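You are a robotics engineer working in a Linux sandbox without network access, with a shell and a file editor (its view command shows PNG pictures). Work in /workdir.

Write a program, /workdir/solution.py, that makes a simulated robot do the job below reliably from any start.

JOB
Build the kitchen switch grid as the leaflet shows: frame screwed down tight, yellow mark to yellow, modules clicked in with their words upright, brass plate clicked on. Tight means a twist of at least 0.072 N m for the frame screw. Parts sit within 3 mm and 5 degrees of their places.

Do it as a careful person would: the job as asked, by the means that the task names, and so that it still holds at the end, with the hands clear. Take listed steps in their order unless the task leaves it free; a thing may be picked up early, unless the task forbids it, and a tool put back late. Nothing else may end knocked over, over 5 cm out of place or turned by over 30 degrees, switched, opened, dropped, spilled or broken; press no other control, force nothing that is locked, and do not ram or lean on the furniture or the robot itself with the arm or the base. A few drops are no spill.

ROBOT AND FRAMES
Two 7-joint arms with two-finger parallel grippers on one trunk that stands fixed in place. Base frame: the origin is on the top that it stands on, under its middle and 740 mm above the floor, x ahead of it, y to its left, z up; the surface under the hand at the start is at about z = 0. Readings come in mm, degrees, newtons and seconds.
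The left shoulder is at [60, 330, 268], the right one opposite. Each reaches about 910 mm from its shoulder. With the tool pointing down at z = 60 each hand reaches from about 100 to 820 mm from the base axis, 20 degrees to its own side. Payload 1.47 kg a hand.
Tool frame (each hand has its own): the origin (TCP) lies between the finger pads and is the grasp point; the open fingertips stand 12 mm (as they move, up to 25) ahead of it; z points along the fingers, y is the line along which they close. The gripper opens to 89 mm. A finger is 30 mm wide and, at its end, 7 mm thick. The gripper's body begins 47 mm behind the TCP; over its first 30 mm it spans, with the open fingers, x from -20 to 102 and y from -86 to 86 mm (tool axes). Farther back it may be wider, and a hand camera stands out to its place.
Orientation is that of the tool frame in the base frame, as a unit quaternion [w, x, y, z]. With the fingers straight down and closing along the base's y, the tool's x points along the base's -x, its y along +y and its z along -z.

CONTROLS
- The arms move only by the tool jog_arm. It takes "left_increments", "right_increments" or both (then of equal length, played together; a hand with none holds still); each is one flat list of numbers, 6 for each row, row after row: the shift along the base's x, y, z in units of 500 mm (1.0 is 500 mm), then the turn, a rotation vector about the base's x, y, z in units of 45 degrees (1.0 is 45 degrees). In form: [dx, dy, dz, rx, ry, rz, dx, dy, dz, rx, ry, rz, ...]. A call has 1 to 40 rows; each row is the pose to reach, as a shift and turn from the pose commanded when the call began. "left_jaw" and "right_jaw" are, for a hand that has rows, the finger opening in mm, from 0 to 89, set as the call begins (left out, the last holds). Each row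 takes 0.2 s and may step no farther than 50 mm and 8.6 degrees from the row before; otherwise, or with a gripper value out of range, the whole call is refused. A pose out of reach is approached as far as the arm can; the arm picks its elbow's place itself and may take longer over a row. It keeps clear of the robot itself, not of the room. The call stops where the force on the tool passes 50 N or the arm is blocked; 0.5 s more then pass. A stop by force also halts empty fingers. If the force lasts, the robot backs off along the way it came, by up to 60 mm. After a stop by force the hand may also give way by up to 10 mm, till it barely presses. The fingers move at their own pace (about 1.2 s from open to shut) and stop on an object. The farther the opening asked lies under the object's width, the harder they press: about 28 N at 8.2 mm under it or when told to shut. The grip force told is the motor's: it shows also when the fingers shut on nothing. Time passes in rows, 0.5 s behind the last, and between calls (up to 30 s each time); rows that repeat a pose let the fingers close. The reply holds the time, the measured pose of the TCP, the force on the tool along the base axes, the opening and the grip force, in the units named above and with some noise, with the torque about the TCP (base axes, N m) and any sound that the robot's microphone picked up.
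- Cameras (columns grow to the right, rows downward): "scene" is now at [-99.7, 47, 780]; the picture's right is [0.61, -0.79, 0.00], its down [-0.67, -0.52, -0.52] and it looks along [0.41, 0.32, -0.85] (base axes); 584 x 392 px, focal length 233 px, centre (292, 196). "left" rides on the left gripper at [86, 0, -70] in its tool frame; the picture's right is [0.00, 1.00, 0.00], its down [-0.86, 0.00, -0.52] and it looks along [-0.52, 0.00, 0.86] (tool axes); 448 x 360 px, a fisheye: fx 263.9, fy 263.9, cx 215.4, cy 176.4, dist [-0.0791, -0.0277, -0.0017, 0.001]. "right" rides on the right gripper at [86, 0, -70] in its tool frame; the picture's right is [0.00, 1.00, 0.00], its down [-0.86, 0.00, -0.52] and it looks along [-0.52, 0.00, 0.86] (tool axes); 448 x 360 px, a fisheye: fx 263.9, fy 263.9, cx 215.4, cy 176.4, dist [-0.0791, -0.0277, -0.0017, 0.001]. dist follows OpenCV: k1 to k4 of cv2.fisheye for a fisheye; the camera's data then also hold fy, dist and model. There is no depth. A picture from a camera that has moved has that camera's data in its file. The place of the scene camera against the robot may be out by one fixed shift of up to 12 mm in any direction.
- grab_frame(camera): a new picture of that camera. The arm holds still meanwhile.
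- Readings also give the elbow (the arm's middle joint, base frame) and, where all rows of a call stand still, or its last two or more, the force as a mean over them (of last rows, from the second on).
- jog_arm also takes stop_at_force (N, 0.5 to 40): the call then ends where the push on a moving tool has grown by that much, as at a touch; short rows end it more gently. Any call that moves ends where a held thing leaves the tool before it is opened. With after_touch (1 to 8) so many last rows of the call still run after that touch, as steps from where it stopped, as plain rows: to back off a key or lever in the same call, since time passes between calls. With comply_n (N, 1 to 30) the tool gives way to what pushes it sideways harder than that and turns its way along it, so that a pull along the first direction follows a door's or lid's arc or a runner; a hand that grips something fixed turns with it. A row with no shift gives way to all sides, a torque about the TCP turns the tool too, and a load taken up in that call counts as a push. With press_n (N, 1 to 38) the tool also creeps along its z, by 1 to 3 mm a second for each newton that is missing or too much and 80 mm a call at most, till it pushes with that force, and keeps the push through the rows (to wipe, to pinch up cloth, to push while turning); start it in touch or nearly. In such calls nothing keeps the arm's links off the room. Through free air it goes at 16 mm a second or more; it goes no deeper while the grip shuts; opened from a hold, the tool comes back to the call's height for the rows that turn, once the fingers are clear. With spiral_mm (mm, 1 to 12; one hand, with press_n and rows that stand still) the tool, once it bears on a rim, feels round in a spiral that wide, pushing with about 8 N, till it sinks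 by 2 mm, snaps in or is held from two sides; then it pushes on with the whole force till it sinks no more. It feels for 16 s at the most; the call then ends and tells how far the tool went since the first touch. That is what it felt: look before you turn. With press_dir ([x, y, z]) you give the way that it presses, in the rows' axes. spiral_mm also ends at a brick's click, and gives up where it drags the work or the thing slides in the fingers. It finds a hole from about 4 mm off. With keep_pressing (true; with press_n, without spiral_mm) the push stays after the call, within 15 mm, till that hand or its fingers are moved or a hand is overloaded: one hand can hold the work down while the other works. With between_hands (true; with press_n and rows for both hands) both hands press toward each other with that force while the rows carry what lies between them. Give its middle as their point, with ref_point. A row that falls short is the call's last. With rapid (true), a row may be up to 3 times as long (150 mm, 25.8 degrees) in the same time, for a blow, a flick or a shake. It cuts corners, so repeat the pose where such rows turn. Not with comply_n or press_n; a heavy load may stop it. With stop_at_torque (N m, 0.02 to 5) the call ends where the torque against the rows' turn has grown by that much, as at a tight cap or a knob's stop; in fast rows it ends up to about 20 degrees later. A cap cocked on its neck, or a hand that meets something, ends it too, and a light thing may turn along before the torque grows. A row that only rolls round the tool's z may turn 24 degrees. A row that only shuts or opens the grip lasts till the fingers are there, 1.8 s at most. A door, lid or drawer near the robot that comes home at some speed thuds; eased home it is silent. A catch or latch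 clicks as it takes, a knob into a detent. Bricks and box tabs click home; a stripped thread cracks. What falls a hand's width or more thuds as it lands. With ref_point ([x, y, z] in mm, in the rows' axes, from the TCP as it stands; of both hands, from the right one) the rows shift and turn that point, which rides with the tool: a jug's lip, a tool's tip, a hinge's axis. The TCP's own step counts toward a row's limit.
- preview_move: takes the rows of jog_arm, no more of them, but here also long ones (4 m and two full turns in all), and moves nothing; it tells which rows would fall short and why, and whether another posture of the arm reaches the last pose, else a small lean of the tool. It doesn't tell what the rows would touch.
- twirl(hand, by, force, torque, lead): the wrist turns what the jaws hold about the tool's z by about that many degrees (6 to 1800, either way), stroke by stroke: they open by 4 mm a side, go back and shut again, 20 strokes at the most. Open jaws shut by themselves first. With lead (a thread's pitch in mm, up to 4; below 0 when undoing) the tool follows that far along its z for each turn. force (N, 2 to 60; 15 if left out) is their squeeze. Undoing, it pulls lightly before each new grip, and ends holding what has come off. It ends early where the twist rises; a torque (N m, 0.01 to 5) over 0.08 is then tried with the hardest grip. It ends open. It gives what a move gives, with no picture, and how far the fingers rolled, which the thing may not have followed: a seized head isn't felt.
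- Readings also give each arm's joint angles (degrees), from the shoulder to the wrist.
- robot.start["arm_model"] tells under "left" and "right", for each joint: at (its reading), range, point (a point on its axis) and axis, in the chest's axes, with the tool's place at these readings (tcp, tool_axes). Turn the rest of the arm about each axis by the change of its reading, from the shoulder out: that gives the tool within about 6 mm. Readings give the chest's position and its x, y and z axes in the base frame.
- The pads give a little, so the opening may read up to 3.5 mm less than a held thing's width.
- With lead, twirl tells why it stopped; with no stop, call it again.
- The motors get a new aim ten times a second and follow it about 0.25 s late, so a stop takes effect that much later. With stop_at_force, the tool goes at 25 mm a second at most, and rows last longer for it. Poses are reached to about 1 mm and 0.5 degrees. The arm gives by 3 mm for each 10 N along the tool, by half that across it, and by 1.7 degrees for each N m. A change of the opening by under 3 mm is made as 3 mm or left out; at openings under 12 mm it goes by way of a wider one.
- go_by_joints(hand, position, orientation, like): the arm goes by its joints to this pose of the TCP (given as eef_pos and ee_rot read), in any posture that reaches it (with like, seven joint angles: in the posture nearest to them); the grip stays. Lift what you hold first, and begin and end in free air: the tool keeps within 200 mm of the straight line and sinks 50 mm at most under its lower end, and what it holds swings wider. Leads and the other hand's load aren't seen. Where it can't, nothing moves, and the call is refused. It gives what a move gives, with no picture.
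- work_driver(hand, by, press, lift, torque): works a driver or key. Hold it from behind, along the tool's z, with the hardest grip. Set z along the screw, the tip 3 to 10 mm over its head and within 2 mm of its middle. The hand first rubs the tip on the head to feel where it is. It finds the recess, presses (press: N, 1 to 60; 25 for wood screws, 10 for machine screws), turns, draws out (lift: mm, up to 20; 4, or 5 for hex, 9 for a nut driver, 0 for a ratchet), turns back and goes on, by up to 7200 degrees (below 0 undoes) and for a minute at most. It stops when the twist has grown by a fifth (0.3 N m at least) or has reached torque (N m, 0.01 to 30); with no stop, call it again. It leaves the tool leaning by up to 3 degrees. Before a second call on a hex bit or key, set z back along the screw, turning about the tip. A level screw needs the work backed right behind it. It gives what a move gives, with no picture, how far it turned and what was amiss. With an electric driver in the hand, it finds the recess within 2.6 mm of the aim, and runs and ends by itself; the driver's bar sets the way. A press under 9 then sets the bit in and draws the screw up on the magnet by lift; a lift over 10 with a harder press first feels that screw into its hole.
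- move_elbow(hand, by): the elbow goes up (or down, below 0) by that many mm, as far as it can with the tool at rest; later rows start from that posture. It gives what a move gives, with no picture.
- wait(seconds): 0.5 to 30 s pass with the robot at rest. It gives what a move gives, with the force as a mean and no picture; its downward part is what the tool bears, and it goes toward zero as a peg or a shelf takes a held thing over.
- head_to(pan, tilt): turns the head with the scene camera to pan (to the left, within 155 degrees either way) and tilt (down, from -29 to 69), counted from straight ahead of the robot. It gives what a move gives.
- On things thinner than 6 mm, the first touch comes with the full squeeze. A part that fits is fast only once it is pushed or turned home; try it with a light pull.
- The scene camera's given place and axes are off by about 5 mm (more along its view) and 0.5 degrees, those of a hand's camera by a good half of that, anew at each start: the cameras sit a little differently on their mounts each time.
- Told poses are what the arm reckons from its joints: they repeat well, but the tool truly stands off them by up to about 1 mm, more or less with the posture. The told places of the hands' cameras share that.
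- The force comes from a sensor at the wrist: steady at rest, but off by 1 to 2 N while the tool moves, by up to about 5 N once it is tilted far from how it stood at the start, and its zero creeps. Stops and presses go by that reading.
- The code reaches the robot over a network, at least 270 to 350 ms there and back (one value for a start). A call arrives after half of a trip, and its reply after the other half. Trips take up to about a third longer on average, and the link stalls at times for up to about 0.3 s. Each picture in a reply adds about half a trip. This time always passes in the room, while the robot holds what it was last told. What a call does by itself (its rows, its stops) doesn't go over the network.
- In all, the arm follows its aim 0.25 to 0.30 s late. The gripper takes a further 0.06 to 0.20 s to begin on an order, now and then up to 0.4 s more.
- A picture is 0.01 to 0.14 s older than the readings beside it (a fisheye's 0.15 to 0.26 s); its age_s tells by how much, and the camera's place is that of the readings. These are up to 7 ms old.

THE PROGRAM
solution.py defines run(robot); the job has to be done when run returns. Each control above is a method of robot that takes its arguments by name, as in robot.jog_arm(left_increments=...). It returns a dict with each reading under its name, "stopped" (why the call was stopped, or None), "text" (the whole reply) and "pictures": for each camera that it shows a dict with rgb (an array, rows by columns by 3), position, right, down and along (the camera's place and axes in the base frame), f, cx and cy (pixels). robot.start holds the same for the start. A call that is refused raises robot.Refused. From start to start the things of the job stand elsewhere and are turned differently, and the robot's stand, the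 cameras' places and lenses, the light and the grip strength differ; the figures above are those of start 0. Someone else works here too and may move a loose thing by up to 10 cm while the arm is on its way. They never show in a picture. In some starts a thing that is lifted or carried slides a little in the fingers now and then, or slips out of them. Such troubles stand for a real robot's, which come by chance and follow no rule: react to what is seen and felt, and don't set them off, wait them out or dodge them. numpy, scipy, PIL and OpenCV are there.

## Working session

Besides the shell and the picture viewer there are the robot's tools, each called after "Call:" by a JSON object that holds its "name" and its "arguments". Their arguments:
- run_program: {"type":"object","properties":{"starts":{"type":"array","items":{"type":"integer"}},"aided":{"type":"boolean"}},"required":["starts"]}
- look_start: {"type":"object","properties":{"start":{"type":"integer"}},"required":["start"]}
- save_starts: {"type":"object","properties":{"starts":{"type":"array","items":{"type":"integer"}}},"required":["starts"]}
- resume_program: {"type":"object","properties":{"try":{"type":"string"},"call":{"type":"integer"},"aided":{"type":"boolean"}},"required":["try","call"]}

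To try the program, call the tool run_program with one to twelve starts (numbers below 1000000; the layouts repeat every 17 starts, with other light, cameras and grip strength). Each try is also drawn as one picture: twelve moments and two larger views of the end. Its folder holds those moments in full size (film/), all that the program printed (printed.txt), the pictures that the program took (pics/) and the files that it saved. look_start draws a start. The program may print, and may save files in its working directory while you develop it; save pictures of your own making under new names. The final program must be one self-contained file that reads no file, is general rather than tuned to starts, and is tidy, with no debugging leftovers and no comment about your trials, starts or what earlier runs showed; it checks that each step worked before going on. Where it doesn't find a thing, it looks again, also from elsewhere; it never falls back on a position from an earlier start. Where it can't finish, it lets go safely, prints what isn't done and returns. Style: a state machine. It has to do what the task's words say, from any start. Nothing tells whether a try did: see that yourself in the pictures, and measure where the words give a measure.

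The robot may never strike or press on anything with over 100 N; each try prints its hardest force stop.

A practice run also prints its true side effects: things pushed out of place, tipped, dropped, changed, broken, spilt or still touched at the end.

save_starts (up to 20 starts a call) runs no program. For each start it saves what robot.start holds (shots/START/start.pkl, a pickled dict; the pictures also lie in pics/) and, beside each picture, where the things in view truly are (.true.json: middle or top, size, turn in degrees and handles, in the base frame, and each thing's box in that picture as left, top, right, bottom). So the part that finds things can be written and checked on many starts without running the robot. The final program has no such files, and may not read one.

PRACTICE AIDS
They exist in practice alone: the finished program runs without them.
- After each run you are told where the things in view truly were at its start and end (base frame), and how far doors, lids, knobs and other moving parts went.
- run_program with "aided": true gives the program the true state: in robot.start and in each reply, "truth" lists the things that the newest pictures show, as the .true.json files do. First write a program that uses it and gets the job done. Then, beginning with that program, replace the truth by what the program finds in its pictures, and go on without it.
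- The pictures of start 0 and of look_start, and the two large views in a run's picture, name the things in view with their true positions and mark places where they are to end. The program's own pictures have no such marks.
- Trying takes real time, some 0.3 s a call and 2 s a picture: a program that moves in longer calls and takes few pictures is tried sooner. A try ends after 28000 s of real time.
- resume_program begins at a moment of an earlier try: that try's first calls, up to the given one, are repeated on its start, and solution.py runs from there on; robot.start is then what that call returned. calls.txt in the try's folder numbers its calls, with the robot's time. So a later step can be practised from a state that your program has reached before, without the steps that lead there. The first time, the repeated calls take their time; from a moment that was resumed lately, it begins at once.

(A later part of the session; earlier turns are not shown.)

```bash
cd /workdir; cat src/s50_bench.py
```

```text
# ---------------------------------------------------------------- finding and measuring things

def tint(log_rgb):
    return log_rgb @ np.array([(1 / 3, 1, 0), (1 / 3, -1, 1), (1 / 3, 0, -1)], np.float32)


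def closeness(log_rgb, colour):
    return np.exp(-(((tint(log_rgb) - colour[0]) / colour[1]) ** 2).sum(-1)).astype(np.float32)


def best_views(views, point, count):
    """The nearest views that show the point."""
    showing = [view for view in views if view.sees(point[None])[0]]
    return sorted(showing, key=lambda view: np.linalg.norm(view.eye - point))[:count]


def yellowness(views, T, point):
    """How much yellower a thing is at a point than at the opposite one: above 0 at its yellow mark."""
    yellow = []
    for side in (T, T @ turn(Z, 180)):
        spots = apply(side, [np.add(point, (x, y, 0)) for x in range(-26, 27, 4) for y in (-3, 0, 3)])
        tones = [np.log(sample(view.image, view.project(spots[view.sees(spots)])))
                 for view in best_views(views, apply(side, point), 3)]
        yellow.append(np.median(tint(np.concatenate(tones))[:, 2]) if tones else None)
    return 0.0 if None in yellow else yellow[0] - yellow[1]


def word_below(view, T):
    """Log ratio of print under and over the middle of a module's face: above 0 if its word is upright."""
    ink = []
    for side in (-1, 1):
        spots = [[(x, side * y, 12.5) for x in span(-8, 8, 0.4)] for y in span(9.5, 13.5, 0.5)]
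        tone = np.log(sample(view.image, view.project(apply(T, spots)))).mean(2)
        ink.append(np.abs(tone[:, 2:] - tone[:, :-2]).mean())
    return np.log(ink[0] / ink[1])


def settle(kind, views, point, radius):
    """How a thing lies whose patch of colour is near the point; gives (likeness, pose, rest)."""
    results = []
    for rank, rest in enumerate(kind.rests):
        middle = apply(rest.pose, (0, 0, kind.middle))
        size = np.abs(np.array(kind.bulk) - (0, 0, kind.middle)).max()
        poses = [flat(*point[:2], yaw) @ shift(-middle[0], -middle[1]) @ rest.pose
                 for yaw in range(0, rest.period, 4 if size > 60 else 12)]
        like, T = search(kind.shape, views, poses, radius, 1.5 if kind is SCREW else 3,
                         freedoms(4, 4, 0.3, 0, 0, 6, axes=rest.pose[:3, :3].T))
        results.append((like - 0.06 * (rank > 0), T, rest))
    return max(results, key=lambda result: result[0])


def eye_on(point, distance, yaw, tilt):
    """The tool pose from which the hand's camera looks at a point."""
    T = down((0, 0, 0), yaw, tilt)
    return pose(point - apply(T @ CAMERA, (0, 0, distance))) @ T


class Bench:
    """What is known about the table and the things on it, and the ways to look at them."""

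    def __init__(self, rig, things):
        self.rig, self.room, self.things = rig, rig.room, things
        self.box = self.leaflet = self.frame = None
        for hand in HANDS:
            self.room.put(hand + ' foot', pose(rig.arms[hand].foot),
                          [slab(64, 30, 0, 24), slab(30, 64, 0, 24), slab(52, 52, 0, 24), ((-100, -25, 0), (0, 25, 50))])
        self.room.put('post', pose(), [slab(42, 42, 0, 40)])

    def snap(self, camera):
        return View(self.rig, camera, self.rig.call('grab_frame', camera=camera)['pictures'][camera])

    def look(self, point, distance, tilt=-28, yaws=(0, 60, -60, 110, -110, 180), hands=None):
        """A list with one picture of the point, or an empty one if no hand gets there."""
        for hand in hands or sorted(HANDS, key=lambda h: np.linalg.norm(self.rig.arms[h].foot - point)):
            try:
                self.rig.reach(hand, [[eye_on(point, distance, yaw, tilt)] for yaw in yaws], gap=25)
                return [self.snap(hand)]
            except Trouble:
                continue
        return []

    # -- the fixed things

    def set_box(self, T):
        self.box = flat(*T[:2, 3], heading(T[:3, 0]), np.clip(T[2, 3], -1, 1))
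        self.room.put('box', self.box, BOX_BULK)

    def set_leaflet(self, T):
        self.leaflet = T
        self.room.put('leaflet', T @ LEAFLET_SLOPE, [((-220, -5, -120), (220, 315, 5))])
        wall = max(apply(inverse(self.box), T[:3, 3])[1] + 235, 420)
        self.room.put('wall', self.box, [((-1500, wall, 0), (1500, wall + 400, 1500))])

    def spot_box(self, view):
        """Find the box and the leaflet behind it in a picture of the head camera."""
        along = view.pose[:3, 2]
        middle = view.eye - along * view.eye[2] / along[2]
        like, T = search(BOX, [view], [flat(*middle[:2], yaw) for yaw in range(0, 360, 10)], 200, 8,
                         freedoms(8, 8, 5, 0, 0, 5), 8)
        if like < 0.36:
            return False
        self.set_box(T)
        poses = [self.box @ flat(130, 200, yaw) for yaw in range(-12, 13, 3)]
        like, T = search(LEAFLET, [view], poses, 150, 10, freedoms(10, 10, 0, 0, 0, 3))
        self.set_leaflet(T)
        return like > 0.2

    def calibrate(self, views):
        """Find how the hand cameras sit on their mounts, from pictures of the box and the open fingers."""
        def place(x):
            for hand, twist in zip(HANDS, x[4:].reshape(2, 6)):
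                self.rig.mounts[hand] = nudge(twist * (2, 2, 3, 0.2, 0.2, 0.2))
            return [box @ nudge(x[:4] @ freedoms(10, 10, 0.4, 0, 0, 3))] * len(views) \
                + [view.tools[view.camera] for view in views]

        def fingers(*_):
            return OPEN_FINGERS.marks[:, :3], OPEN_FINGERS.marks[:, 3:]

        near = best_views(views, apply(self.box, (0, 0, 40)), 6)
        box = search(BOX, near, [flat(*self.box[:2, 3], heading(self.box[:3, 0]) + yaw) for yaw in (0, 180)],
                     24, 4, LEVEL)[1]
        if yellowness(views, box, BOX_MARK) < 0:
            box = box @ turn(Z, 180)
        box = adjust([(view, BOX.edges) for view in views] + [(view, fingers) for view in views],
                     place, 16, (14, 10, 6, 4, 2.5, 1.5, 1.5))[0]
        if likeness(BOX, near, box)[0] < 0.5:
            raise Trouble('the box does not show where it was expected')
        self.set_box(box)

    # -- the loose things

    def lay(self, thing, T, rest=None):
        thing.pose, thing.rest, thing.last = T, rest, apply(T, (0, 0, thing.kind.middle))
        self.room.put(thing.name, T, thing.kind.bulk)
        if rest and thing.kind in (FRAME, PLATE) and T[2, 3] > 25:
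            self.room.put(thing.name + ' rest', flat(*T[:2, 3], heading(T[:3, 0])), [slab(64, 64, 0, 22)])

    def forget(self, thing):
        thing.pose = None
        self.room.drop(thing.name)

    def sweep(self, offset=0):
        """Pictures of the whole table; an offset gives others than the first time."""
        views = []
        for column, x in enumerate((-290, -80, 130, 340)):
            for y in (-210, -30, 150)[::1 if column % 2 else -1]:
                point = apply(self.box, (x + offset, y - abs(offset) / 2, 0))
                views += self.look(point, 310, yaws=np.array([0, 60, -60, 110, -110, 180]) + offset)
        return views

    def chart(self, views, level, around=None):
        T, size = (self.box @ shift(50, -30), (540, 350)) if around is None else (shift(*around[:2]), (170, 170))
        return TableMap(views, self.room, T @ shift(z=level), *size, 1.5 if level < 5 else 3)

    def candidates(self, thing, views, table):
        """Likely poses of a thing, the best first, as (score, pose, rest)."""
        kind, found = thing.kind, []
        alike = closeness(table.colour, thing.colour) * (table.weight > 0.02)
        alike *= self.room.distance(table.points, (thing.name + ' rest',)) > 2
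        size = kind.spot / table.cell
        peaks = table.peaks(blur(alike, 0.6 * size) - blur(alike, 1.8 * size), 4, 2.5 * kind.spot + 10)
        for merit, point in peaks:
            near = best_views(views, point, 3)
            if near and merit > max(0.1, 0.35 * peaks[0][0]):
                like, T, rest = settle(kind, near, point, max(7, 0.8 * kind.spot))
                if kind is FRAME and yellowness(views, T, FRAME_MARK) < 0:
                    T = T @ turn(Z, 180)
                if like > 0.5 * kind.sure:
                    found.append((merit * min(like, 1.5 * kind.sure) ** 2, T, rest))
        return sorted(found, key=lambda entry: -entry[0])

    def survey(self, views):
        """Note where all things lie, the large and the plainly coloured ones first."""
        self.set_leaflet(search(LEAFLET, best_views(views, apply(self.leaflet, (0, 10, 15)), 5) or views,
                                [self.leaflet], 20, 5, freedoms(5, 5, 0, 0, 0, 1))[1])
        tables = {}
        for thing in sorted(self.things + [Thing('block', BLOCK, WOOD)],
                            key=lambda thing: (-thing.kind.spot, thing.colour in (WHITE, BEIGE))):
            level = thing.kind.level
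            if level not in tables:
                tables[level] = self.chart(views, level)
            for _, T, rest in self.candidates(thing, views, tables[level])[:1]:
                self.lay(thing, T, rest)

    def confirm(self, thing, views):
        """Measure a lying thing anew from close by; tells whether it is still about there."""
        like, T, rest = settle(thing.kind, views, thing.last, 9) if views else (0, None, None)
        if like < thing.kind.sure:
            self.forget(thing)
            return False
        if rest.period == 180 and apart(T, thing.pose)[1] > 90:
            T = T @ turn(Z, 180)
        if thing.kind is FRAME and yellowness(views, T, FRAME_MARK) < -0.2 \
                or thing.kind is MODULE and T[2, 2] > 0.9 and word_below(views[0], T) < 0:
            T = T @ turn(Z, 180)
        self.lay(thing, T, rest)
        return True

    def find(self, thing):
        """Look for a thing: around where it was last, from two sides, then twice over the whole table."""
        searches = [(None, 0), (None, 70)]
        if thing.last is not None:
            searches = [(thing.last * (1, 1, 0), 0), (thing.last * (1, 1, 0), 120)] + searches
        for around, offset in searches:
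            views = self.sweep(offset) if around is None else \
                self.look(around, 300, yaws=np.array([0, 60, -60, 110, -110, 180]) + offset)
            for _, T, rest in self.candidates(thing, views, self.chart(views, thing.kind.level, around))[:3]:
                self.lay(thing, T, rest)
                distance = 130 + 2 * thing.kind.spot
                if self.confirm(thing, self.look(thing.last, distance, -10) or self.look(thing.last, 260, 0)):
                    return
        raise Trouble(f'the {thing.name} is nowhere to be seen')

    # -- held things

    def built(self):
        """The names of what belongs to the assembly."""
        return ['box'] + [thing.name for thing in self.things if thing.pose is not None and thing.rest is None]

    def seats(self, kind, seat):
        """The poses in which a thing of this kind is at its seat."""
        base = self.box @ shift(z=FRAME_HEIGHT) if self.frame is None else self.frame
        yaws = {FRAME: (0,), MODULE: (0,), PLATE: (0, 180)}.get(kind, range(0, 360, 30))
        return [base @ flat(*seat[:2], yaw, seat[2]) for yaw in yaws]

    def assembly(self):
        """The edges of what has been built so far, and their pose."""
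        if self.frame is None:
            return BOX, self.box
        modules = [thing for thing in self.things if thing.kind is MODULE]
        solids = [(np.add(low, thing.seat), np.add(high, thing.seat))
                  for thing in modules if thing.done for low, high in MODULE.bulk[1:3]]
        lines = outline(-73, 73, -73, 73, 0) + box_lines(solids) \
            + windows(10.8, 18.3, 0, [thing.seat[:2] for thing in modules if not thing.done])
        holes = [(*thing.seat, 2.5) for thing in self.things if thing.kind is SCREW and not thing.done]
        return Shape(4, lines, holes, solids=solids), self.frame

    def measure_held(self, thing, views, over_assembly):
        """Measure how a thing lies in the hand, whose own picture comes first.

        Each arm's reckoning is a little off.  Gives, for each view, the pose that takes true places
        to the places as that arm reckons them; without the assembly to go by, the holder's count as true.
        """
        kind, tool = thing.kind, views[0].tools[thing.hand]
        pivot = tool @ shift(z=finger_reach(thing.grip.width) - 5)
        held = inverse(pivot) @ tool @ thing.in_hand
        shape, base = self.assembly()
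        free = freedoms(1.5, 0.3, 1.5, 1.5 if kind.spot > 30 else 0.4, 2, 0.4)

        def refine(slide):
            T = pivot @ nudge(slide) @ held
            sights = [(view, kind.shape.edges) for view in views]
            sights += [(view.hide(T, kind.bulk), shape.edges) for view in views if over_assembly]

            def errors(x):
                twists = x[6:].reshape(-1, 6) * (1, 1, 0.7, 0.1, 0.1, 0.25)
                return [pose(T[:3, 3]) @ nudge(twist * (over_assembly or i > 0)) @ pose(-T[:3, 3])
                        for i, twist in enumerate(twists)]

            def place(x):
                offs = errors(x)
                true = inverse(offs[0]) @ pivot @ nudge(slide + x[:6] @ free) @ held
                return [off @ true for off in offs] + [off @ base for off in offs if over_assembly]

            poses = adjust(sights, place, 6 + 6 * len(views), (4, 3, 2, 1.5, 1.5))
            return max(likeness(kind.shape, [view], T)[0] for view, T in zip(views, poses)) \
                + np.mean([likeness(kind.shape, [view], T)[0] for view, T in zip(views, poses)]), poses

        pitches = span(-14, 14, 2) if kind.spot > 15 else span(-24, 24, 6)
        T = search(kind.shape, views, [pivot @ turn(Y, pitch) @ held for pitch in pitches], 9, 1.5,
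                   freedoms(2, 1, 2, 0.5, 4, 0.5, axes=held[:3, :3].T), plane=(tool[:3, 0], tool[:3, 2]))[1]
        slid = inverse(pivot) @ T @ inverse(held)
        like, poses = refine(np.zeros(6))
        other = refine(np.array([slid[0, 3], 0, slid[2, 3], 0, turn_between(pose(), slid)[1], 0]))
        if other[0] > like + 0.2:
            like, poses = other
        if like < 0.5 * kind.sure:
            raise Trouble(f'the {thing.name} does not show in the {thing.hand} hand')
        thing.in_hand = inverse(tool) @ poses[0]
        return [T @ inverse(base) for T in poses[len(views):]] if over_assembly else \
            [T @ inverse(poses[0]) for T in poses]
```

```bash
cd /workdir; cat src/s60_hands.py src/s70_fit.py
```

```text
# ---------------------------------------------------------------- picking up, passing and putting down

HOVER = 75.0       # how far back along the fingers a hand stands to look before it takes a thing
MEETINGS = [flat(x, y, yaw, z) for z in (150, 200, 260) for yaw in (0, 25, -25, 50, -50)
            for x, y in ((280, 0), (360, 0), (300, 100), (300, -100), (220, 0))]


def approach(tool):
    return [tool @ shift(z=-back) for back in (HOVER, 25, 0)]


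def hands_gap(tool, opening, other_tool, other_opening):
    a, b = hand_balls(opening), hand_balls(other_opening)
    return ball_gap(apply(tool, a[:, :3]), a[:, 3], apply(other_tool, b[:, :3]), b[:, 3])


class Hands:
    """Plans and makes the grips that bring a thing from the table into the hand that fits it."""

    def __init__(self, rig, bench):
        self.rig, self.bench = rig, bench

    # -- planning

    def options(self, thing, T, grips, hands=HANDS):
        """The grips that a hand can make on a thing at pose T, the easiest first: (hand, grip, postures)."""
        found = []
        for hand, opening in itertools.product(hands, sorted({grip.opening for grip in grips})):
            group = [grip for grip in grips if grip.opening == opening]
            runs, worths = self.rig.postures(hand, [approach(T @ grip.tool) for grip in group], opening,
                                             (thing.name, thing.name + ' rest'), gap=1.0, loaded=False)
            stretch = abs(np.linalg.norm(T[:3, 3] - self.rig.arms[hand].foot) - 380) / 100
            found += [(grip.cost + stretch + max(0, 14 - worth), hand, grip, run)
                      for grip, run, worth in zip(group, runs, worths) if worth > 0]
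        return [entry[1:] for entry in sorted(found, key=lambda entry: entry[0])]

    def can_fit(self, thing, hand, grip):
        runs = [[shift(z=z) @ seat @ grip.tool for z in (45, 0)] for seat in self.bench.seats(thing.kind, thing.seat)]
        return self.rig.postures(hand, runs, grip.width, self.bench.built(), loaded=False)[1].max() > 0

    def meeting(self, thing, giver, tool, width, takes):
        """How the other hand can take over from this grip: (its grip, the postures of both), or None."""
        rig, taker, balls = self.rig, OTHER[giver], filling(thing.kind.bulk)
        for take in takes:
            if min(hands_gap(tool, width, take.tool, opening) for opening in (take.width, take.opening)) < 0.5:
                continue
            up, across = -unit(tool[:3, 2] + take.tool[:3, 2]), unit(tool[:3, 2] - take.tool[:3, 2])
            level = turn(Z, 180 * (giver == 'left')) @ pose(axes=[np.cross(across, up), across, up]) \
                @ pose(-(tool[:3, 3] + take.tool[:3, 3]) / 2)
            poses = []
            for T in (spot @ level for spot in MEETINGS):
                centres = apply(T, balls[:, :3])
                if (np.minimum(rig.room.distance(centres, (thing.name,)), centres[:, 2]) - balls[:, 3]).min() > 45:
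                    poses.append(T)
            gives, worth = rig.postures(giver, [approach(T @ tool)[::-2] for T in poses], width, gap=25, loaded=False)
            comes, more = rig.postures(taker, [approach(T @ take.tool)[::2] for T in poses], take.opening, gap=25)
            worth = np.minimum(np.minimum(worth, more), 12)
            for i in np.argsort(-worth, kind='stable')[:10]:
                if worth[i] > 0 and rig.arm_gap(taker, comes[i, 0], gives[i, 0], take.opening)[0] > SELF_GAP:
                    return take, gives[i], comes[i]
        return None

    def takes(self, thing, hand):
        """The grips by which this hand may take the thing over for what comes next."""
        if thing.done:
            return [grip for _, grip, _ in self.options(thing, thing.home, thing.kind.rests[0].grips, (hand,))]
        return [grip for grip in thing.kind.holds if self.can_fit(thing, hand, grip)]

    def leads_on(self, thing, hand, grip):
        """Whether the job can go on from this grip without putting the thing down again."""
        if grip.use == 'fit':
            return self.can_fit(thing, hand, grip)
        return grip.use == 'pass' and (thing.done or bool(
            self.meeting(thing, hand, grip.tool, grip.width, self.takes(thing, OTHER[hand]))))

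    def ranked(self, thing, T, rest):
        """Grips on a lying thing, first those that lead on: (hand, grip, postures)."""
        later = []
        for hand, grip, run in self.options(thing, T, rest.grips):
            if self.leads_on(thing, hand, grip):
                yield hand, grip, run
            else:
                later.append((hand, Grip(grip.tool, grip.width, grip.opening, 'shift'), run))
        yield from later

    def free_poses(self, thing, rest):
        """Poses on the bare table where there is room around the thing and both hands reach it."""
        points = apply(self.bench.box, list(itertools.product(span(-300, 400, 25), span(-240, 120, 24), [10])))
        feet = np.array([np.linalg.norm(points - arm.foot, axis=1) for arm in self.rig.arms.values()])
        radius = np.abs(np.array(thing.kind.bulk) - (0, 0, thing.kind.middle)).max()
        merit = np.min([self.rig.room.distance(points, (thing.name,)) - radius, (feet.min(0) - 200) / 1.5,
                        (np.linalg.norm(points, axis=1) - 120) / 1.5, (700 - feet.max(0)) / 1.5], 0)
        middle = apply(rest.pose, (0, 0, thing.kind.middle))
        return [flat(*points[i, :2], yaw) @ shift(-middle[0], -middle[1]) @ rest.pose
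                for i in np.argsort(-merit)[:9:4] for yaw in (0, 45, -45, 90, -90, 135, -135, 180)]

    # -- doing

    def hold(self, thing, hand, grip):
        thing.hand, thing.grip, thing.in_hand = hand, grip, inverse(grip.tool)
        balls = filling(thing.kind.bulk)
        self.rig.load[hand] = np.c_[apply(thing.in_hand, balls[:, :3]), balls[:, 3]]
        self.bench.forget(thing)

    def holds(self, thing):
        return thing.hand is not None and self.rig.width(thing.hand) > max(2.0, thing.grip.width - 8)

    def let_go(self, thing, opening=None):
        hand, thing.hand = thing.hand, None
        self.rig.load[hand] = None
        self.rig.jaws(hand, opening or thing.grip.opening)

    def withdraw(self, hand, by=HOVER):
        self.rig.move(hand, self.rig.tool(hand) @ shift(z=-by), 20)

    def close_on(self, hand, grip, name):
        """Shut the fingers; if they do not hold what they should, open them and draw back."""
        width = self.rig.jaws(hand, 0)
        if width < 2 or abs(width - grip.width) > (6 if grip.use == 'shift' else 2):
            self.rig.jaws(hand, grip.opening)
            self.withdraw(hand)
            raise Trouble(f'the fingers close to {width:.1f} mm on the {name}')

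    def hover(self, thing):
        """Bring a hand over a lying thing, ready for the best grip that it can get to."""
        for hand, grip, run in itertools.islice(self.ranked(thing, thing.pose, thing.rest), 6):
            try:
                self.rig.travel(hand, run, grip.opening)
            except Trouble:
                continue
            self.rig.jaws(hand, grip.opening)
            return hand, grip
        raise Hemmed(f'no hand gets at the {thing.name}')

    def pick(self, thing):
        rig = self.rig
        for _ in range(3):
            hand, grip = self.hover(thing)
            planned = thing.pose
            if not self.bench.confirm(thing, [self.bench.snap(hand)]):
                raise Trouble(f'the {thing.name} is not where it was')
            if np.less(apart(planned, thing.pose), (20, 20)).all() and self.options(thing, thing.pose, [grip], (hand,)):
                break
        else:
            raise Trouble(f'the {thing.name} looks different each time')
        goal = thing.pose @ grip.tool
        if apart(planned, thing.pose)[0] > 3:
            rig.move(hand, goal @ shift(z=-HOVER))
        rig.move(hand, goal @ shift(z=-25))
        if thing.kind is SCREW:
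            rig.touch(hand, goal @ shift(z=3), 2, 1)
            rig.jog(hand, shift(z=0.4) @ rig.tool(hand))
        else:
            rig.touch(hand, goal)
        if rig.over(hand, goal) > 2.5:
            self.withdraw(hand)
            raise Trouble(f'the fingers land on something at the {thing.name}')
        self.close_on(hand, grip, thing.name)
        if thing.home is None:
            thing.home = thing.pose
        self.hold(thing, hand, grip)
        rig.move(hand, shift(z=25) @ goal @ shift(z=-45), 15)

    def hand_over(self, thing):
        rig, bench, giver, taker = self.rig, self.bench, thing.hand, OTHER[thing.hand]
        plan = self.meeting(thing, giver, inverse(thing.in_hand), thing.grip.width, self.takes(thing, taker))
        if not plan:
            raise Askew(f'the hands cannot pass the {thing.name}')
        take, gives, comes = plan
        rig.jaws(taker, take.opening)
        rig.travel(giver, gives)
        rig.travel(taker, comes, together=True)
        views = [bench.snap(giver), bench.snap(taker)]
        T = bench.measure_held(thing, views, False)[1] @ rig.tool(giver) @ thing.in_hand
        if hands_gap(inverse(thing.in_hand), thing.grip.width, take.tool, take.width) < -1:
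            raise Askew(f'the {thing.name} has slid in the fingers')
        goal = T @ take.tool
        rig.move(taker, goal @ shift(z=10 - HOVER))
        rig.touch(taker, goal, 4, 4)
        if apart(goal, rig.tool(taker))[0] > 2.5:
            self.withdraw(taker)
            raise Trouble(f'the fingers meet something at the {thing.name}')
        self.close_on(taker, take, thing.name)
        self.let_go(thing)
        self.hold(thing, taker, take)
        if thing.kind is MODULE and word_below(views[1], T) < 0:
            thing.in_hand = thing.in_hand @ turn(Z, 180)
        self.withdraw(giver)

    def put_down(self, thing, poses, rest):
        """Set a held thing down at the first of these poses that the hand reaches."""
        rig, hand = self.rig, thing.hand
        tools = [T @ inverse(thing.in_hand) for T in poses]
        i = rig.reach(hand, [[shift(z=25) @ T @ shift(z=-45), shift(z=15) @ T] for T in tools], thing.grip.opening,
                      (thing.name + ' rest',), gap=1.0)
        rig.move(hand, shift(z=15) @ tools[i])
        rig.touch(hand, shift(z=-6) @ tools[i], 2.5, 1.5)
        self.let_go(thing)
        self.bench.lay(thing, poses[i], rest)
        self.withdraw(hand)


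# ---------------------------------------------------------------- fitting the parts

TIGHT = 0.2        # N m; well over the 0.072 that is asked and far from harming the thread
PITCH = 0.7        # of the screws


class Fitter:
    """The steps of the leaflet, each for a thing that a hand holds end-on."""

    def __init__(self, rig, bench, hands):
        self.rig, self.bench, self.hands = rig, bench, hands

    def side_view(self, hand, point):
        """The other hand's picture of a point, taken across this hand's own line of sight."""
        other, own = OTHER[hand], heading(-self.rig.tool(hand)[:3, 0])
        self.rig.jaws(other, 89)
        runs = [[eye_on(point, distance, own + yaw, tilt)] for distance, tilt in ((250, 25), (300, 20), (340, 5))
                for yaw in (90, -90, 65, -65, 115, -115, 40, -40, 140, -140)]
        try:
            self.rig.reach(other, runs, gap=25, together=True)
        except Trouble:
            return []
        return [self.bench.snap(other)]

    def line_up(self, thing, seat, above):
        """Bring a held thing to hang right over its seat; gives the tool's pose that would seat it."""
        rig, bench, hand = self.rig, self.bench, thing.hand
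        outward = bench.box[:3, 3] - rig.arms[hand].foot
        seats = sorted(bench.seats(thing.kind, seat), key=lambda T: -outward @ (T @ inverse(thing.in_hand))[:3, 0])
        runs = [[shift(z=z) @ T @ inverse(thing.in_hand) for z in (above + 35, 0)] for T in seats]
        seat = seats[rig.reach(hand, runs, skip=bench.built())]
        goal = seat @ inverse(thing.in_hand)
        rig.move(hand, shift(z=above + 6) @ goal)
        for _ in range(3):
            views = [bench.snap(hand)] + self.side_view(hand, apply(seat, (0, 0, 15)))
            off = bench.measure_held(thing, views, True)[0]
            before, goal = goal, off @ seat @ inverse(thing.in_hand)
            if np.degrees(np.arccos(-goal[2, 2])) > 20:
                raise Askew(f'the {thing.name} sits askew in the fingers')
            rig.move(hand, shift(z=above) @ goal, 10)
            if np.less(apart(before, goal), (4, 3)).all():
                break
        return goal

    def feel_in(self, hand, goal, force, depth):
        """Lower the hand to a touch, and feel round if it is then more than 'depth' over the goal."""
        rig = self.rig
        rig.touch(hand, shift(z=-4) @ goal, min(force, 3), 1.5)
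        if rig.over(hand, goal) > depth:
            rig.jog(hand, hold=2, press_n=force, spiral_mm=3, press_dir=[0, 0, -1])
        if rig.over(hand, goal) > depth:
            rig.ease(hand)
            self.hands.withdraw(hand, 40)
            raise Trouble('the part does not go into its place')

    def click_home(self, hand, goal):
        """Press till it clicks, with all that the arm may give if need be."""
        rig = self.rig
        rig.press(hand, 5, 3)
        clicked = rig.press(hand, 38, 10, give=3) or rig.press(hand, 38, 10, give=1.5)
        for _ in range(0 if clicked else 3):
            reply = rig.jog(hand, rig.tool(hand) @ shift(z=1.2), hold=2, comply_n=2)
            clicked = bool(re.search('snap|click', reply['text']))
            if clicked or reply['stopped']:
                break
        rig.ease(hand)
        return clicked and rig.over(hand, goal) < 3

    def frame(self, thing):
        hand, bench = thing.hand, self.bench
        goal = self.line_up(thing, thing.seat, 20)
        self.feel_in(hand, goal, 6, 2)
        self.rig.ease(hand)
        self.hands.let_go(thing)
        self.hands.withdraw(hand, 110)
        views, seat = [bench.snap(hand)], bench.seats(FRAME, thing.seat)[0]
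        T = fit(FRAME.shape, views, seat, freedoms(2, 2, 1, 1, 1, 1), (6, 3, 2, 1.5))
        if likeness(FRAME.shape, views, T)[0] < FRAME.sure or not np.less(apart(T, seat), (3.5, 2)).all():
            raise Trouble('the frame does not sit on the box')
        bench.frame = flat(*T[:2, 3], heading(T[:3, 0]), seat[2, 3])
        bench.lay(thing, bench.frame)

    def screw(self, thing):
        """Feel the screw into its hole and run it down with the fingers."""
        rig, hand = self.rig, thing.hand
        goal = self.line_up(thing, thing.seat, 27)
        self.feel_in(hand, goal, 3, 8)
        rig.ease(hand)
        head = goal @ thing.in_hand
        upright = down(head[:3, 3] + (rig.over(hand, goal) + finger_reach(9) + 0.5) * Z, heading(-goal[:3, 0]))
        self.hands.let_go(thing, 15)
        rig.move(hand, upright, 3)
        for _ in range(3):
            reply = rig.call('twirl', hand=hand, by=900, force=15, lead=PITCH)
            rig.aim[hand] = rig.tool(hand)
            if reply['stopped'] or rig.over(hand, head) < finger_reach(9) + 1:
                break
        self.hands.withdraw(hand, 40)
        self.bench.lay(thing, head)

    def tighten(self, driver, screw):
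        rig, hand = self.rig, driver.hand
        for _ in range(3):
            goal = self.line_up(driver, np.add(screw.seat, (0, 0, 4)), 8)
            reply = rig.call('work_driver', hand=hand, by=2400, press=10, lift=4, torque=TIGHT)
            rig.aim[hand], low = rig.tool(hand), rig.over(hand, goal) < 2
            rig.move(hand, shift(z=30) @ rig.tool(hand), 10)
            if 'twist' in (reply['stopped'] or '') and low:
                return
        raise Trouble(f'the {screw.name} does not come tight')

    def module(self, thing):
        hand = thing.hand
        goal = self.line_up(thing, thing.seat, 28)
        self.feel_in(hand, goal, 8, 18)
        if not self.click_home(hand, goal):
            self.hands.withdraw(hand, 40)
            raise Trouble(f'the {thing.name} does not click in')
        self.hands.let_go(thing, 42)
        self.bench.lay(thing, self.bench.seats(MODULE, thing.seat)[0])
        self.hands.withdraw(hand)

    def plate(self, thing):
        """Let the plate down over the modules' heads."""
        hand = thing.hand
        goal = self.line_up(thing, thing.seat, 24)
        self.rig.touch(hand, goal, 3, 1)
        self.hands.let_go(thing, 44)
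        self.bench.lay(thing, goal @ thing.in_hand)
        self.hands.withdraw(hand, 40)

    def press_plate(self, thing):
        """Push on the plate's middle with shut fingers; rub it round first if it lies on the heads."""
        rig, frame = self.rig, self.bench.frame
        tips = apply(frame, (0, 0, thing.seat[2] + finger_reach(0)))
        hand = min(HANDS, key=lambda h: np.linalg.norm(rig.tool(h)[:3, 3] - tips))
        rig.jaws(hand, 0)
        goals = [down(tips, heading(frame[:3, 0]) + yaw) for yaw in (0, 180)]
        goal = goals[rig.reach(hand, [[shift(z=35) @ T, T] for T in goals], skip=self.bench.built())]
        rig.move(hand, shift(z=14) @ goal)
        rig.touch(hand, shift(z=-2) @ goal, 3, 1)
        rig.press(hand, 4, 3)
        for radius in (1.0, 2.0, 3.0):
            if rig.over(hand, goal) > 3.5:
                rig.rub(hand, radius, 5)
        clicked = rig.over(hand, goal) < 3.5 and self.click_home(hand, goal)
        rig.ease(hand)
        self.hands.withdraw(hand)
        if not clicked:
            raise Trouble('the plate does not click on')
```

```bash
cd /workdir; cat src/s80_job.py dev/hook.py dev/build.sh
```

```text
# ---------------------------------------------------------------- the state machine

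class State(Enum):
    FIND_BOX = auto()
    SURVEY = auto()
    NEXT = auto()
    FIND = auto()
    PICK = auto()
    HAND_OVER = auto()
    SHIFT = auto()
    FIT = auto()
    PRESS_PLATE = auto()
    PUT_BACK = auto()
    RECOVER = auto()
    GIVE_UP = auto()
    CLEAR = auto()
    END = auto()


MOST_TROUBLES = 5      # in one step of the leaflet


class Job:
    """Each state is a method that does its part, checks it and names the next state."""

    def __init__(self, robot):
        self.rig = Rig(robot)
        self.things = leaflet_steps()
        self.bench = Bench(self.rig, self.things)
        self.hands = Hands(self.rig, self.bench)
        self.fitter = Fitter(self.rig, self.bench, self.hands)
        self.thing = self.trouble = None
        self.troubles, self.surveyed, self.tight = 0, False, []

    def run(self, state=State.FIND_BOX):
        while state is not State.END:
            try:
                state = getattr(self, state.name.lower())()
            except Trouble as trouble:
                print(f'{state.name}: {trouble}')
                self.trouble, self.troubles = trouble, self.troubles + 1
                state = {State.GIVE_UP: State.CLEAR, State.CLEAR: State.END}.get(
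                    state, State.RECOVER if self.troubles < MOST_TROUBLES else State.GIVE_UP)
        self.report()

    def report(self):
        undone = [f'{thing.name} not fitted' for thing in self.things if not thing.done and thing.kind is not DRIVER]
        undone += [f'{thing.name} not tight' for thing in self.things if thing.kind is SCREW and thing not in self.tight]
        undone += [f'{thing.name} not put back' for thing in self.things if thing.kind is DRIVER and self.astray(thing)]
        print('Not done: ' + ', '.join(undone) if undone else 'The switch grid is built.')

    @staticmethod
    def astray(tool):
        if tool.home is None or tool.pose is None:
            return tool.home is not None
        return np.linalg.norm(tool.pose[:3, 3] - tool.home[:3, 3]) > 25 or tool.pose[:3, 2] @ tool.home[:3, 2] < 0.96

    def find_box(self):
        for pan, tilt in ((None, None), (0, 58), (35, 58), (-35, 58), (0, 40)):
            if pan is not None:
                self.rig.call('head_to', pan=pan, tilt=tilt)
            if self.bench.spot_box(self.bench.snap('scene')):
                return State.SURVEY
        raise Trouble('the box and the leaflet are not in sight')

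    def survey(self):
        bench, views = self.bench, []
        for hand in HANDS:
            self.rig.jaws(hand, 89)
            ahead = heading(bench.box[:3, 3] - self.rig.arms[hand].foot)
            for yaw, tilt in ((-110, 0), (-30, -5), (40, 5), (110, -10)):
                views += bench.look(apply(bench.box, (0, 0, 45)), 215, tilt, (ahead + yaw, ahead + 0.7 * yaw), (hand,))
        views += bench.sweep()
        bench.calibrate(views)
        bench.survey(views)
        self.surveyed = True
        return State.NEXT

    def next(self):
        """Choose what to do from how the first unfinished thing lies or is held."""
        thing = next((thing for thing in self.things
                      if not thing.done or thing.kind is DRIVER and self.astray(thing)), None)
        if thing is not self.thing:
            self.thing, self.troubles = thing, 0
        if thing is None:
            return State.CLEAR
        if thing.hand is None:
            if thing.pose is not None and thing.rest is None:
                return State.PRESS_PLATE
            return State.FIND if thing.pose is None else State.PICK
        if thing.grip.use == 'shift':
            return State.SHIFT
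        if thing.grip.use == 'pass':
            return State.PUT_BACK if thing.done else State.HAND_OVER
        return State.HAND_OVER if thing.done else State.FIT

    def find(self):
        self.bench.find(self.thing)
        return State.PICK

    def pick(self):
        self.hands.pick(self.thing)
        return State.NEXT

    def hand_over(self):
        self.hands.hand_over(self.thing)
        return State.NEXT

    def shift(self):
        """Put the thing where it is easy to take."""
        thing = self.thing
        rest = thing.kind.rests[-1] if thing.kind in (FRAME, PLATE) else thing.rest
        self.hands.put_down(thing, self.hands.free_poses(thing, rest), rest)
        return State.PICK

    def fit(self):
        thing, fitter = self.thing, self.fitter
        if thing.kind is PLATE:
            fitter.plate(thing)
            return State.PRESS_PLATE
        if thing.kind is DRIVER:
            for screw in self.things:
                if screw.kind is SCREW and screw not in self.tight:
                    fitter.tighten(thing, screw)
                    self.tight.append(screw)
        else:
            {FRAME: fitter.frame, SCREW: fitter.screw, MODULE: fitter.module}[thing.kind](thing)
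        thing.done = True
        return State.NEXT

    def press_plate(self):
        self.fitter.press_plate(self.thing)
        self.thing.done = True
        return State.NEXT

    def put_back(self):
        self.hands.put_down(self.thing, [self.thing.home], self.thing.kind.rests[0])
        return State.NEXT

    def recover(self):
        """Get the hands free, and see whether the thing is still in them."""
        rig, thing = self.rig, self.thing
        if not self.surveyed:
            return State.FIND_BOX
        rig.call('wait', seconds=0.5)
        if thing.hand and not self.hands.holds(thing):
            thing.last = apply(rig.tool(thing.hand) @ thing.in_hand, (0, 0, thing.kind.middle))
            self.hands.let_go(thing)
        for hand in HANDS:
            rig.ease(hand)
            rig.aim[hand] = rig.tool(hand)
            if min(rig.room_gap(hand, None)[0], rig.arm_gap(hand, None)[0]) < 12:
                rig.jog(hand, rig.tool(hand) @ shift(z=-45), 15)
        if thing.hand and isinstance(self.trouble, Askew) and thing.grip.use == 'pass':
            return State.SHIFT
        return State.NEXT

    def give_up(self):
        """Put down what is held."""
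        thing = self.thing
        if thing and self.hands.holds(thing):
            if thing.kind is DRIVER and thing.grip.use == 'fit':
                thing.done = True
                self.hands.hand_over(thing)
            rest = thing.rest
            self.hands.put_down(thing, [thing.home] + self.hands.free_poses(thing, rest), rest)
        return State.CLEAR

    def clear(self):
        for hand in HANDS:
            self.rig.park(hand, self.rig.joints(OTHER[hand]))
        return State.END


def run(robot):
    Job(robot).run()


# ---- development hooks (never part of the final program)
import pickle as _pk, time as _time, traceback as _tb, base64 as _b64
_log = open('log.txt', 'w')
_S = dict(n=0, job=None, truth={}, k=0)
def _say(*a):
    print(*a, file=_log, flush=True)
def _r(v, d=1): return np.round(np.asarray(v, float), d).tolist()
def _err(A, B):
    D = inverse(B) @ A; return _r(np.r_[D[:3, 3], np.degrees(Rotation.from_matrix(D[:3, :3]).as_rotvec())])
_call = Rig.call
def _call2(self, control, **k):
    try: r = _call(self, control, **k)
    except Trouble as e:
        _say('   REFUSED', control, e); raise
    _S['n'] += 1
    if control == 'grab_frame':
        _S['truth'] = r.get('truth'); return r
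    h = k.get('hand') or ('left' if 'left_increments' in k else 'right')
    o = {a: (round(b, 2) if isinstance(b, float) else b) for a, b in k.items() if a not in ('hand', 'position', 'orientation', 'like') and 'incr' not in a}
    if h + '_increments' in k: o['d'] = _r(np.array(k[h + '_increments'][-6:]) * [500, 500, 500, 45, 45, 45])
    extra = [l for l in r['text'].split('\n') if not l.startswith(('left_', 'right_', 'chest', 'head', 't:', 'stopped', 'truth'))]
    _say(f"  {_S['n']} t{r['t']:.0f} {control[:5]} {h[0]}", o, _r(r[h + '_eef_pos']), 'F', r[h + '_force'], 'Tz', r[h + '_ft_torque'][2], 'w', r[h + '_grip_width'], (r['stopped'] or '')[:110], ' '.join(extra)[:260])
    return r
Rig.call = _call2
def _state(job):
    ts = job.things; ks = lambda t: (t.kind.rests.index(t.rest) if t.rest else None)
    return dict(things=[dict(pose=t.pose, rest=ks(t), last=t.last, home=t.home, hand=t.hand, in_hand=t.in_hand, done=t.done,
                             grip=t.grip and dict(vars(t.grip))) for t in ts], boxes=job.rig.room.boxes, mounts=dict(job.rig.mounts),
                camera_shift=job.rig.camera_shift, aim=dict(job.rig.aim), load=dict(job.rig.load), box=job.bench.box, leaflet=job.bench.leaflet,
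                frame=job.bench.frame, tight=[ts.index(t) for t in job.tight], cur=ts.index(job.thing) if job.thing else None,
                arms={h: vars(a) for h, a in job.rig.arms.items()},
                read={k: v for k, v in job.rig.now.items() if k not in ('pictures', 'text', 'truth', 'arm_model')})
def _restore(job, d):
    for t, e in zip(job.things, d['things']):
        vars(t).update(e); t.rest = None if e['rest'] is None else t.kind.rests[e['rest']]; t.grip = e['grip'] and Grip(**e['grip'])
    rig, b = job.rig, job.bench
    rig.room.boxes = d['boxes']; rig.mounts.update(d['mounts']); rig.camera_shift = d['camera_shift']; rig.aim = dict(d['aim']); rig.load = dict(d['load'])
    for h in HANDS: vars(rig.arms[h]).update(d['arms'][h])
    b.box, b.leaflet, b.frame = d['box'], d['leaflet'], d['frame']; job.tight = [job.things[i] for i in d['tight']]
    job.thing = None if d['cur'] is None else job.things[d['cur']]; job.surveyed = True
_snap = Bench.snap
def _snap2(self, camera):
    pic = self.rig.call('grab_frame', camera=camera)['pictures'][camera]
    d = dict(pic); d.update(cam=camera, truth=_S['truth'], state=_state(_S['job'])); d['read'] = d['state']['read']
    _pk.dump(d, open(f"v{_S['n']:04d}_{_S['tag']}.pkl", 'wb')); _say(f"  {_S['n']} snap {camera}")
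    return View(self.rig, camera, pic)
Bench.snap = _snap2
def _wrap_state(name):
    f = getattr(Job, name)
    def g(self):
        _S['job'], _S['tag'] = self, name + ('_' + self.thing.name.replace(' ', '') if self.thing else '')
        if name != 'next':
            _say(f"== {_S['tag']} call {_S['n']} cpu {_time.process_time():.0f}")
            _pk.dump(_state(self), open(f"s{_S['n']:04d}_{_S['tag']}.st", 'wb'))
        try: return f(self)
        except Trouble as e:
            _say('!! TROUBLE', type(e).__name__, e); raise
        except Exception:
            _say(_tb.format_exc()); print(_tb.format_exc()[-500:]); return State.END
    setattr(Job, name, g)
for _s in State:
    if _s is not State.END: _wrap_state(_s.name.lower())
_settle = settle
def settle(kind, views, point, *a):
    r = _settle(kind, views, point, *a)
    if len(views) == 1: _say('   settle', round(r[0], 2), 'rest', kind.rests.index(r[2]), _r(apply(r[1], (0, 0, kind.middle)) - point), round(heading((r[1] @ inverse(r[2].pose))[:3, 0])))
    return r
_mh = Bench.measure_held
def _mh2(self, thing, views, over):
    before = thing.in_hand; r = _mh(self, thing, views, over); tool = views[0].tools[thing.hand]; T = tool @ thing.in_hand
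    p = thing.grip.tool
    _say('   held', 'vs nominal', _err(thing.in_hand @ p, pose()), 'change', _err(thing.in_hand, before), 'offs', [_r(apply(o, T[:3, 3]) - T[:3, 3]) + [round(heading(o[:3, 0]), 2)] for o in r],
         'like', [round(float(likeness(thing.kind.shape, [v], o @ inverse(r[0]) @ T)[0]), 2) for v, o in zip(views, r)])
    return r
Bench.measure_held = _mh2
_wb = word_below
def word_below(view, T):
    r = _wb(view, T); _say('   word', round(float(r), 2)); return r
_pick = Hands.hover
def _hover(self, thing):
    h, g = _pick(self, thing); T = thing.pose @ g.tool
    _say('   grip', h, g.use, g.width, g.opening, 'lean', round(float(np.degrees(np.arccos(-T[2, 2])))), _r(thing.last)); return h, g
Hands.hover = _hover
_RESUME = None
def run(robot):
    if _RESUME:
        d, first = _pk.loads(_b64.b64decode(_RESUME))
        class _Arm(Arm):
            def __init__(self, *a): self.foot = np.zeros(3)
        globals()['Arm'] = _Arm
        st = robot.start; st.setdefault('arm_model', dict.fromkeys(HANDS))
        for k, v in d['read'].items(): st.setdefault(k, v)
        pics = st.setdefault('pictures', {})
        for h in HANDS: pics.setdefault(h, dict(right=X, down=Y, along=Z, position=X))
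        job = Job(robot); _restore(job, d); job.run(State[first])
    else:
        job = Job(robot); job.run()
    print('sim', job.rig.now['t'], 'calls', _S['n'])
#!/bin/bash
# build.sh [dev|final] [state.st STATE]
cd /workdir
if [ "$1" = final ]; then cat src/s*.py > solution.py; else cat src/s*.py dev/hook.py > solution.py; fi
if [ -n "$2" ]; then python3 - "$2" "$3" <<'PY'
import sys,pickle,base64
s=open('solution.py').read();b=base64.b64encode(pickle.dumps((pickle.load(open(sys.argv[1],'rb')),sys.argv[2]))).decode()
open('solution.py','w').write(s.replace('_RESUME = None',f'_RESUME = "{b}"'))
PY
fi
python3 -m py_compile solution.py && wc -l solution.py
```

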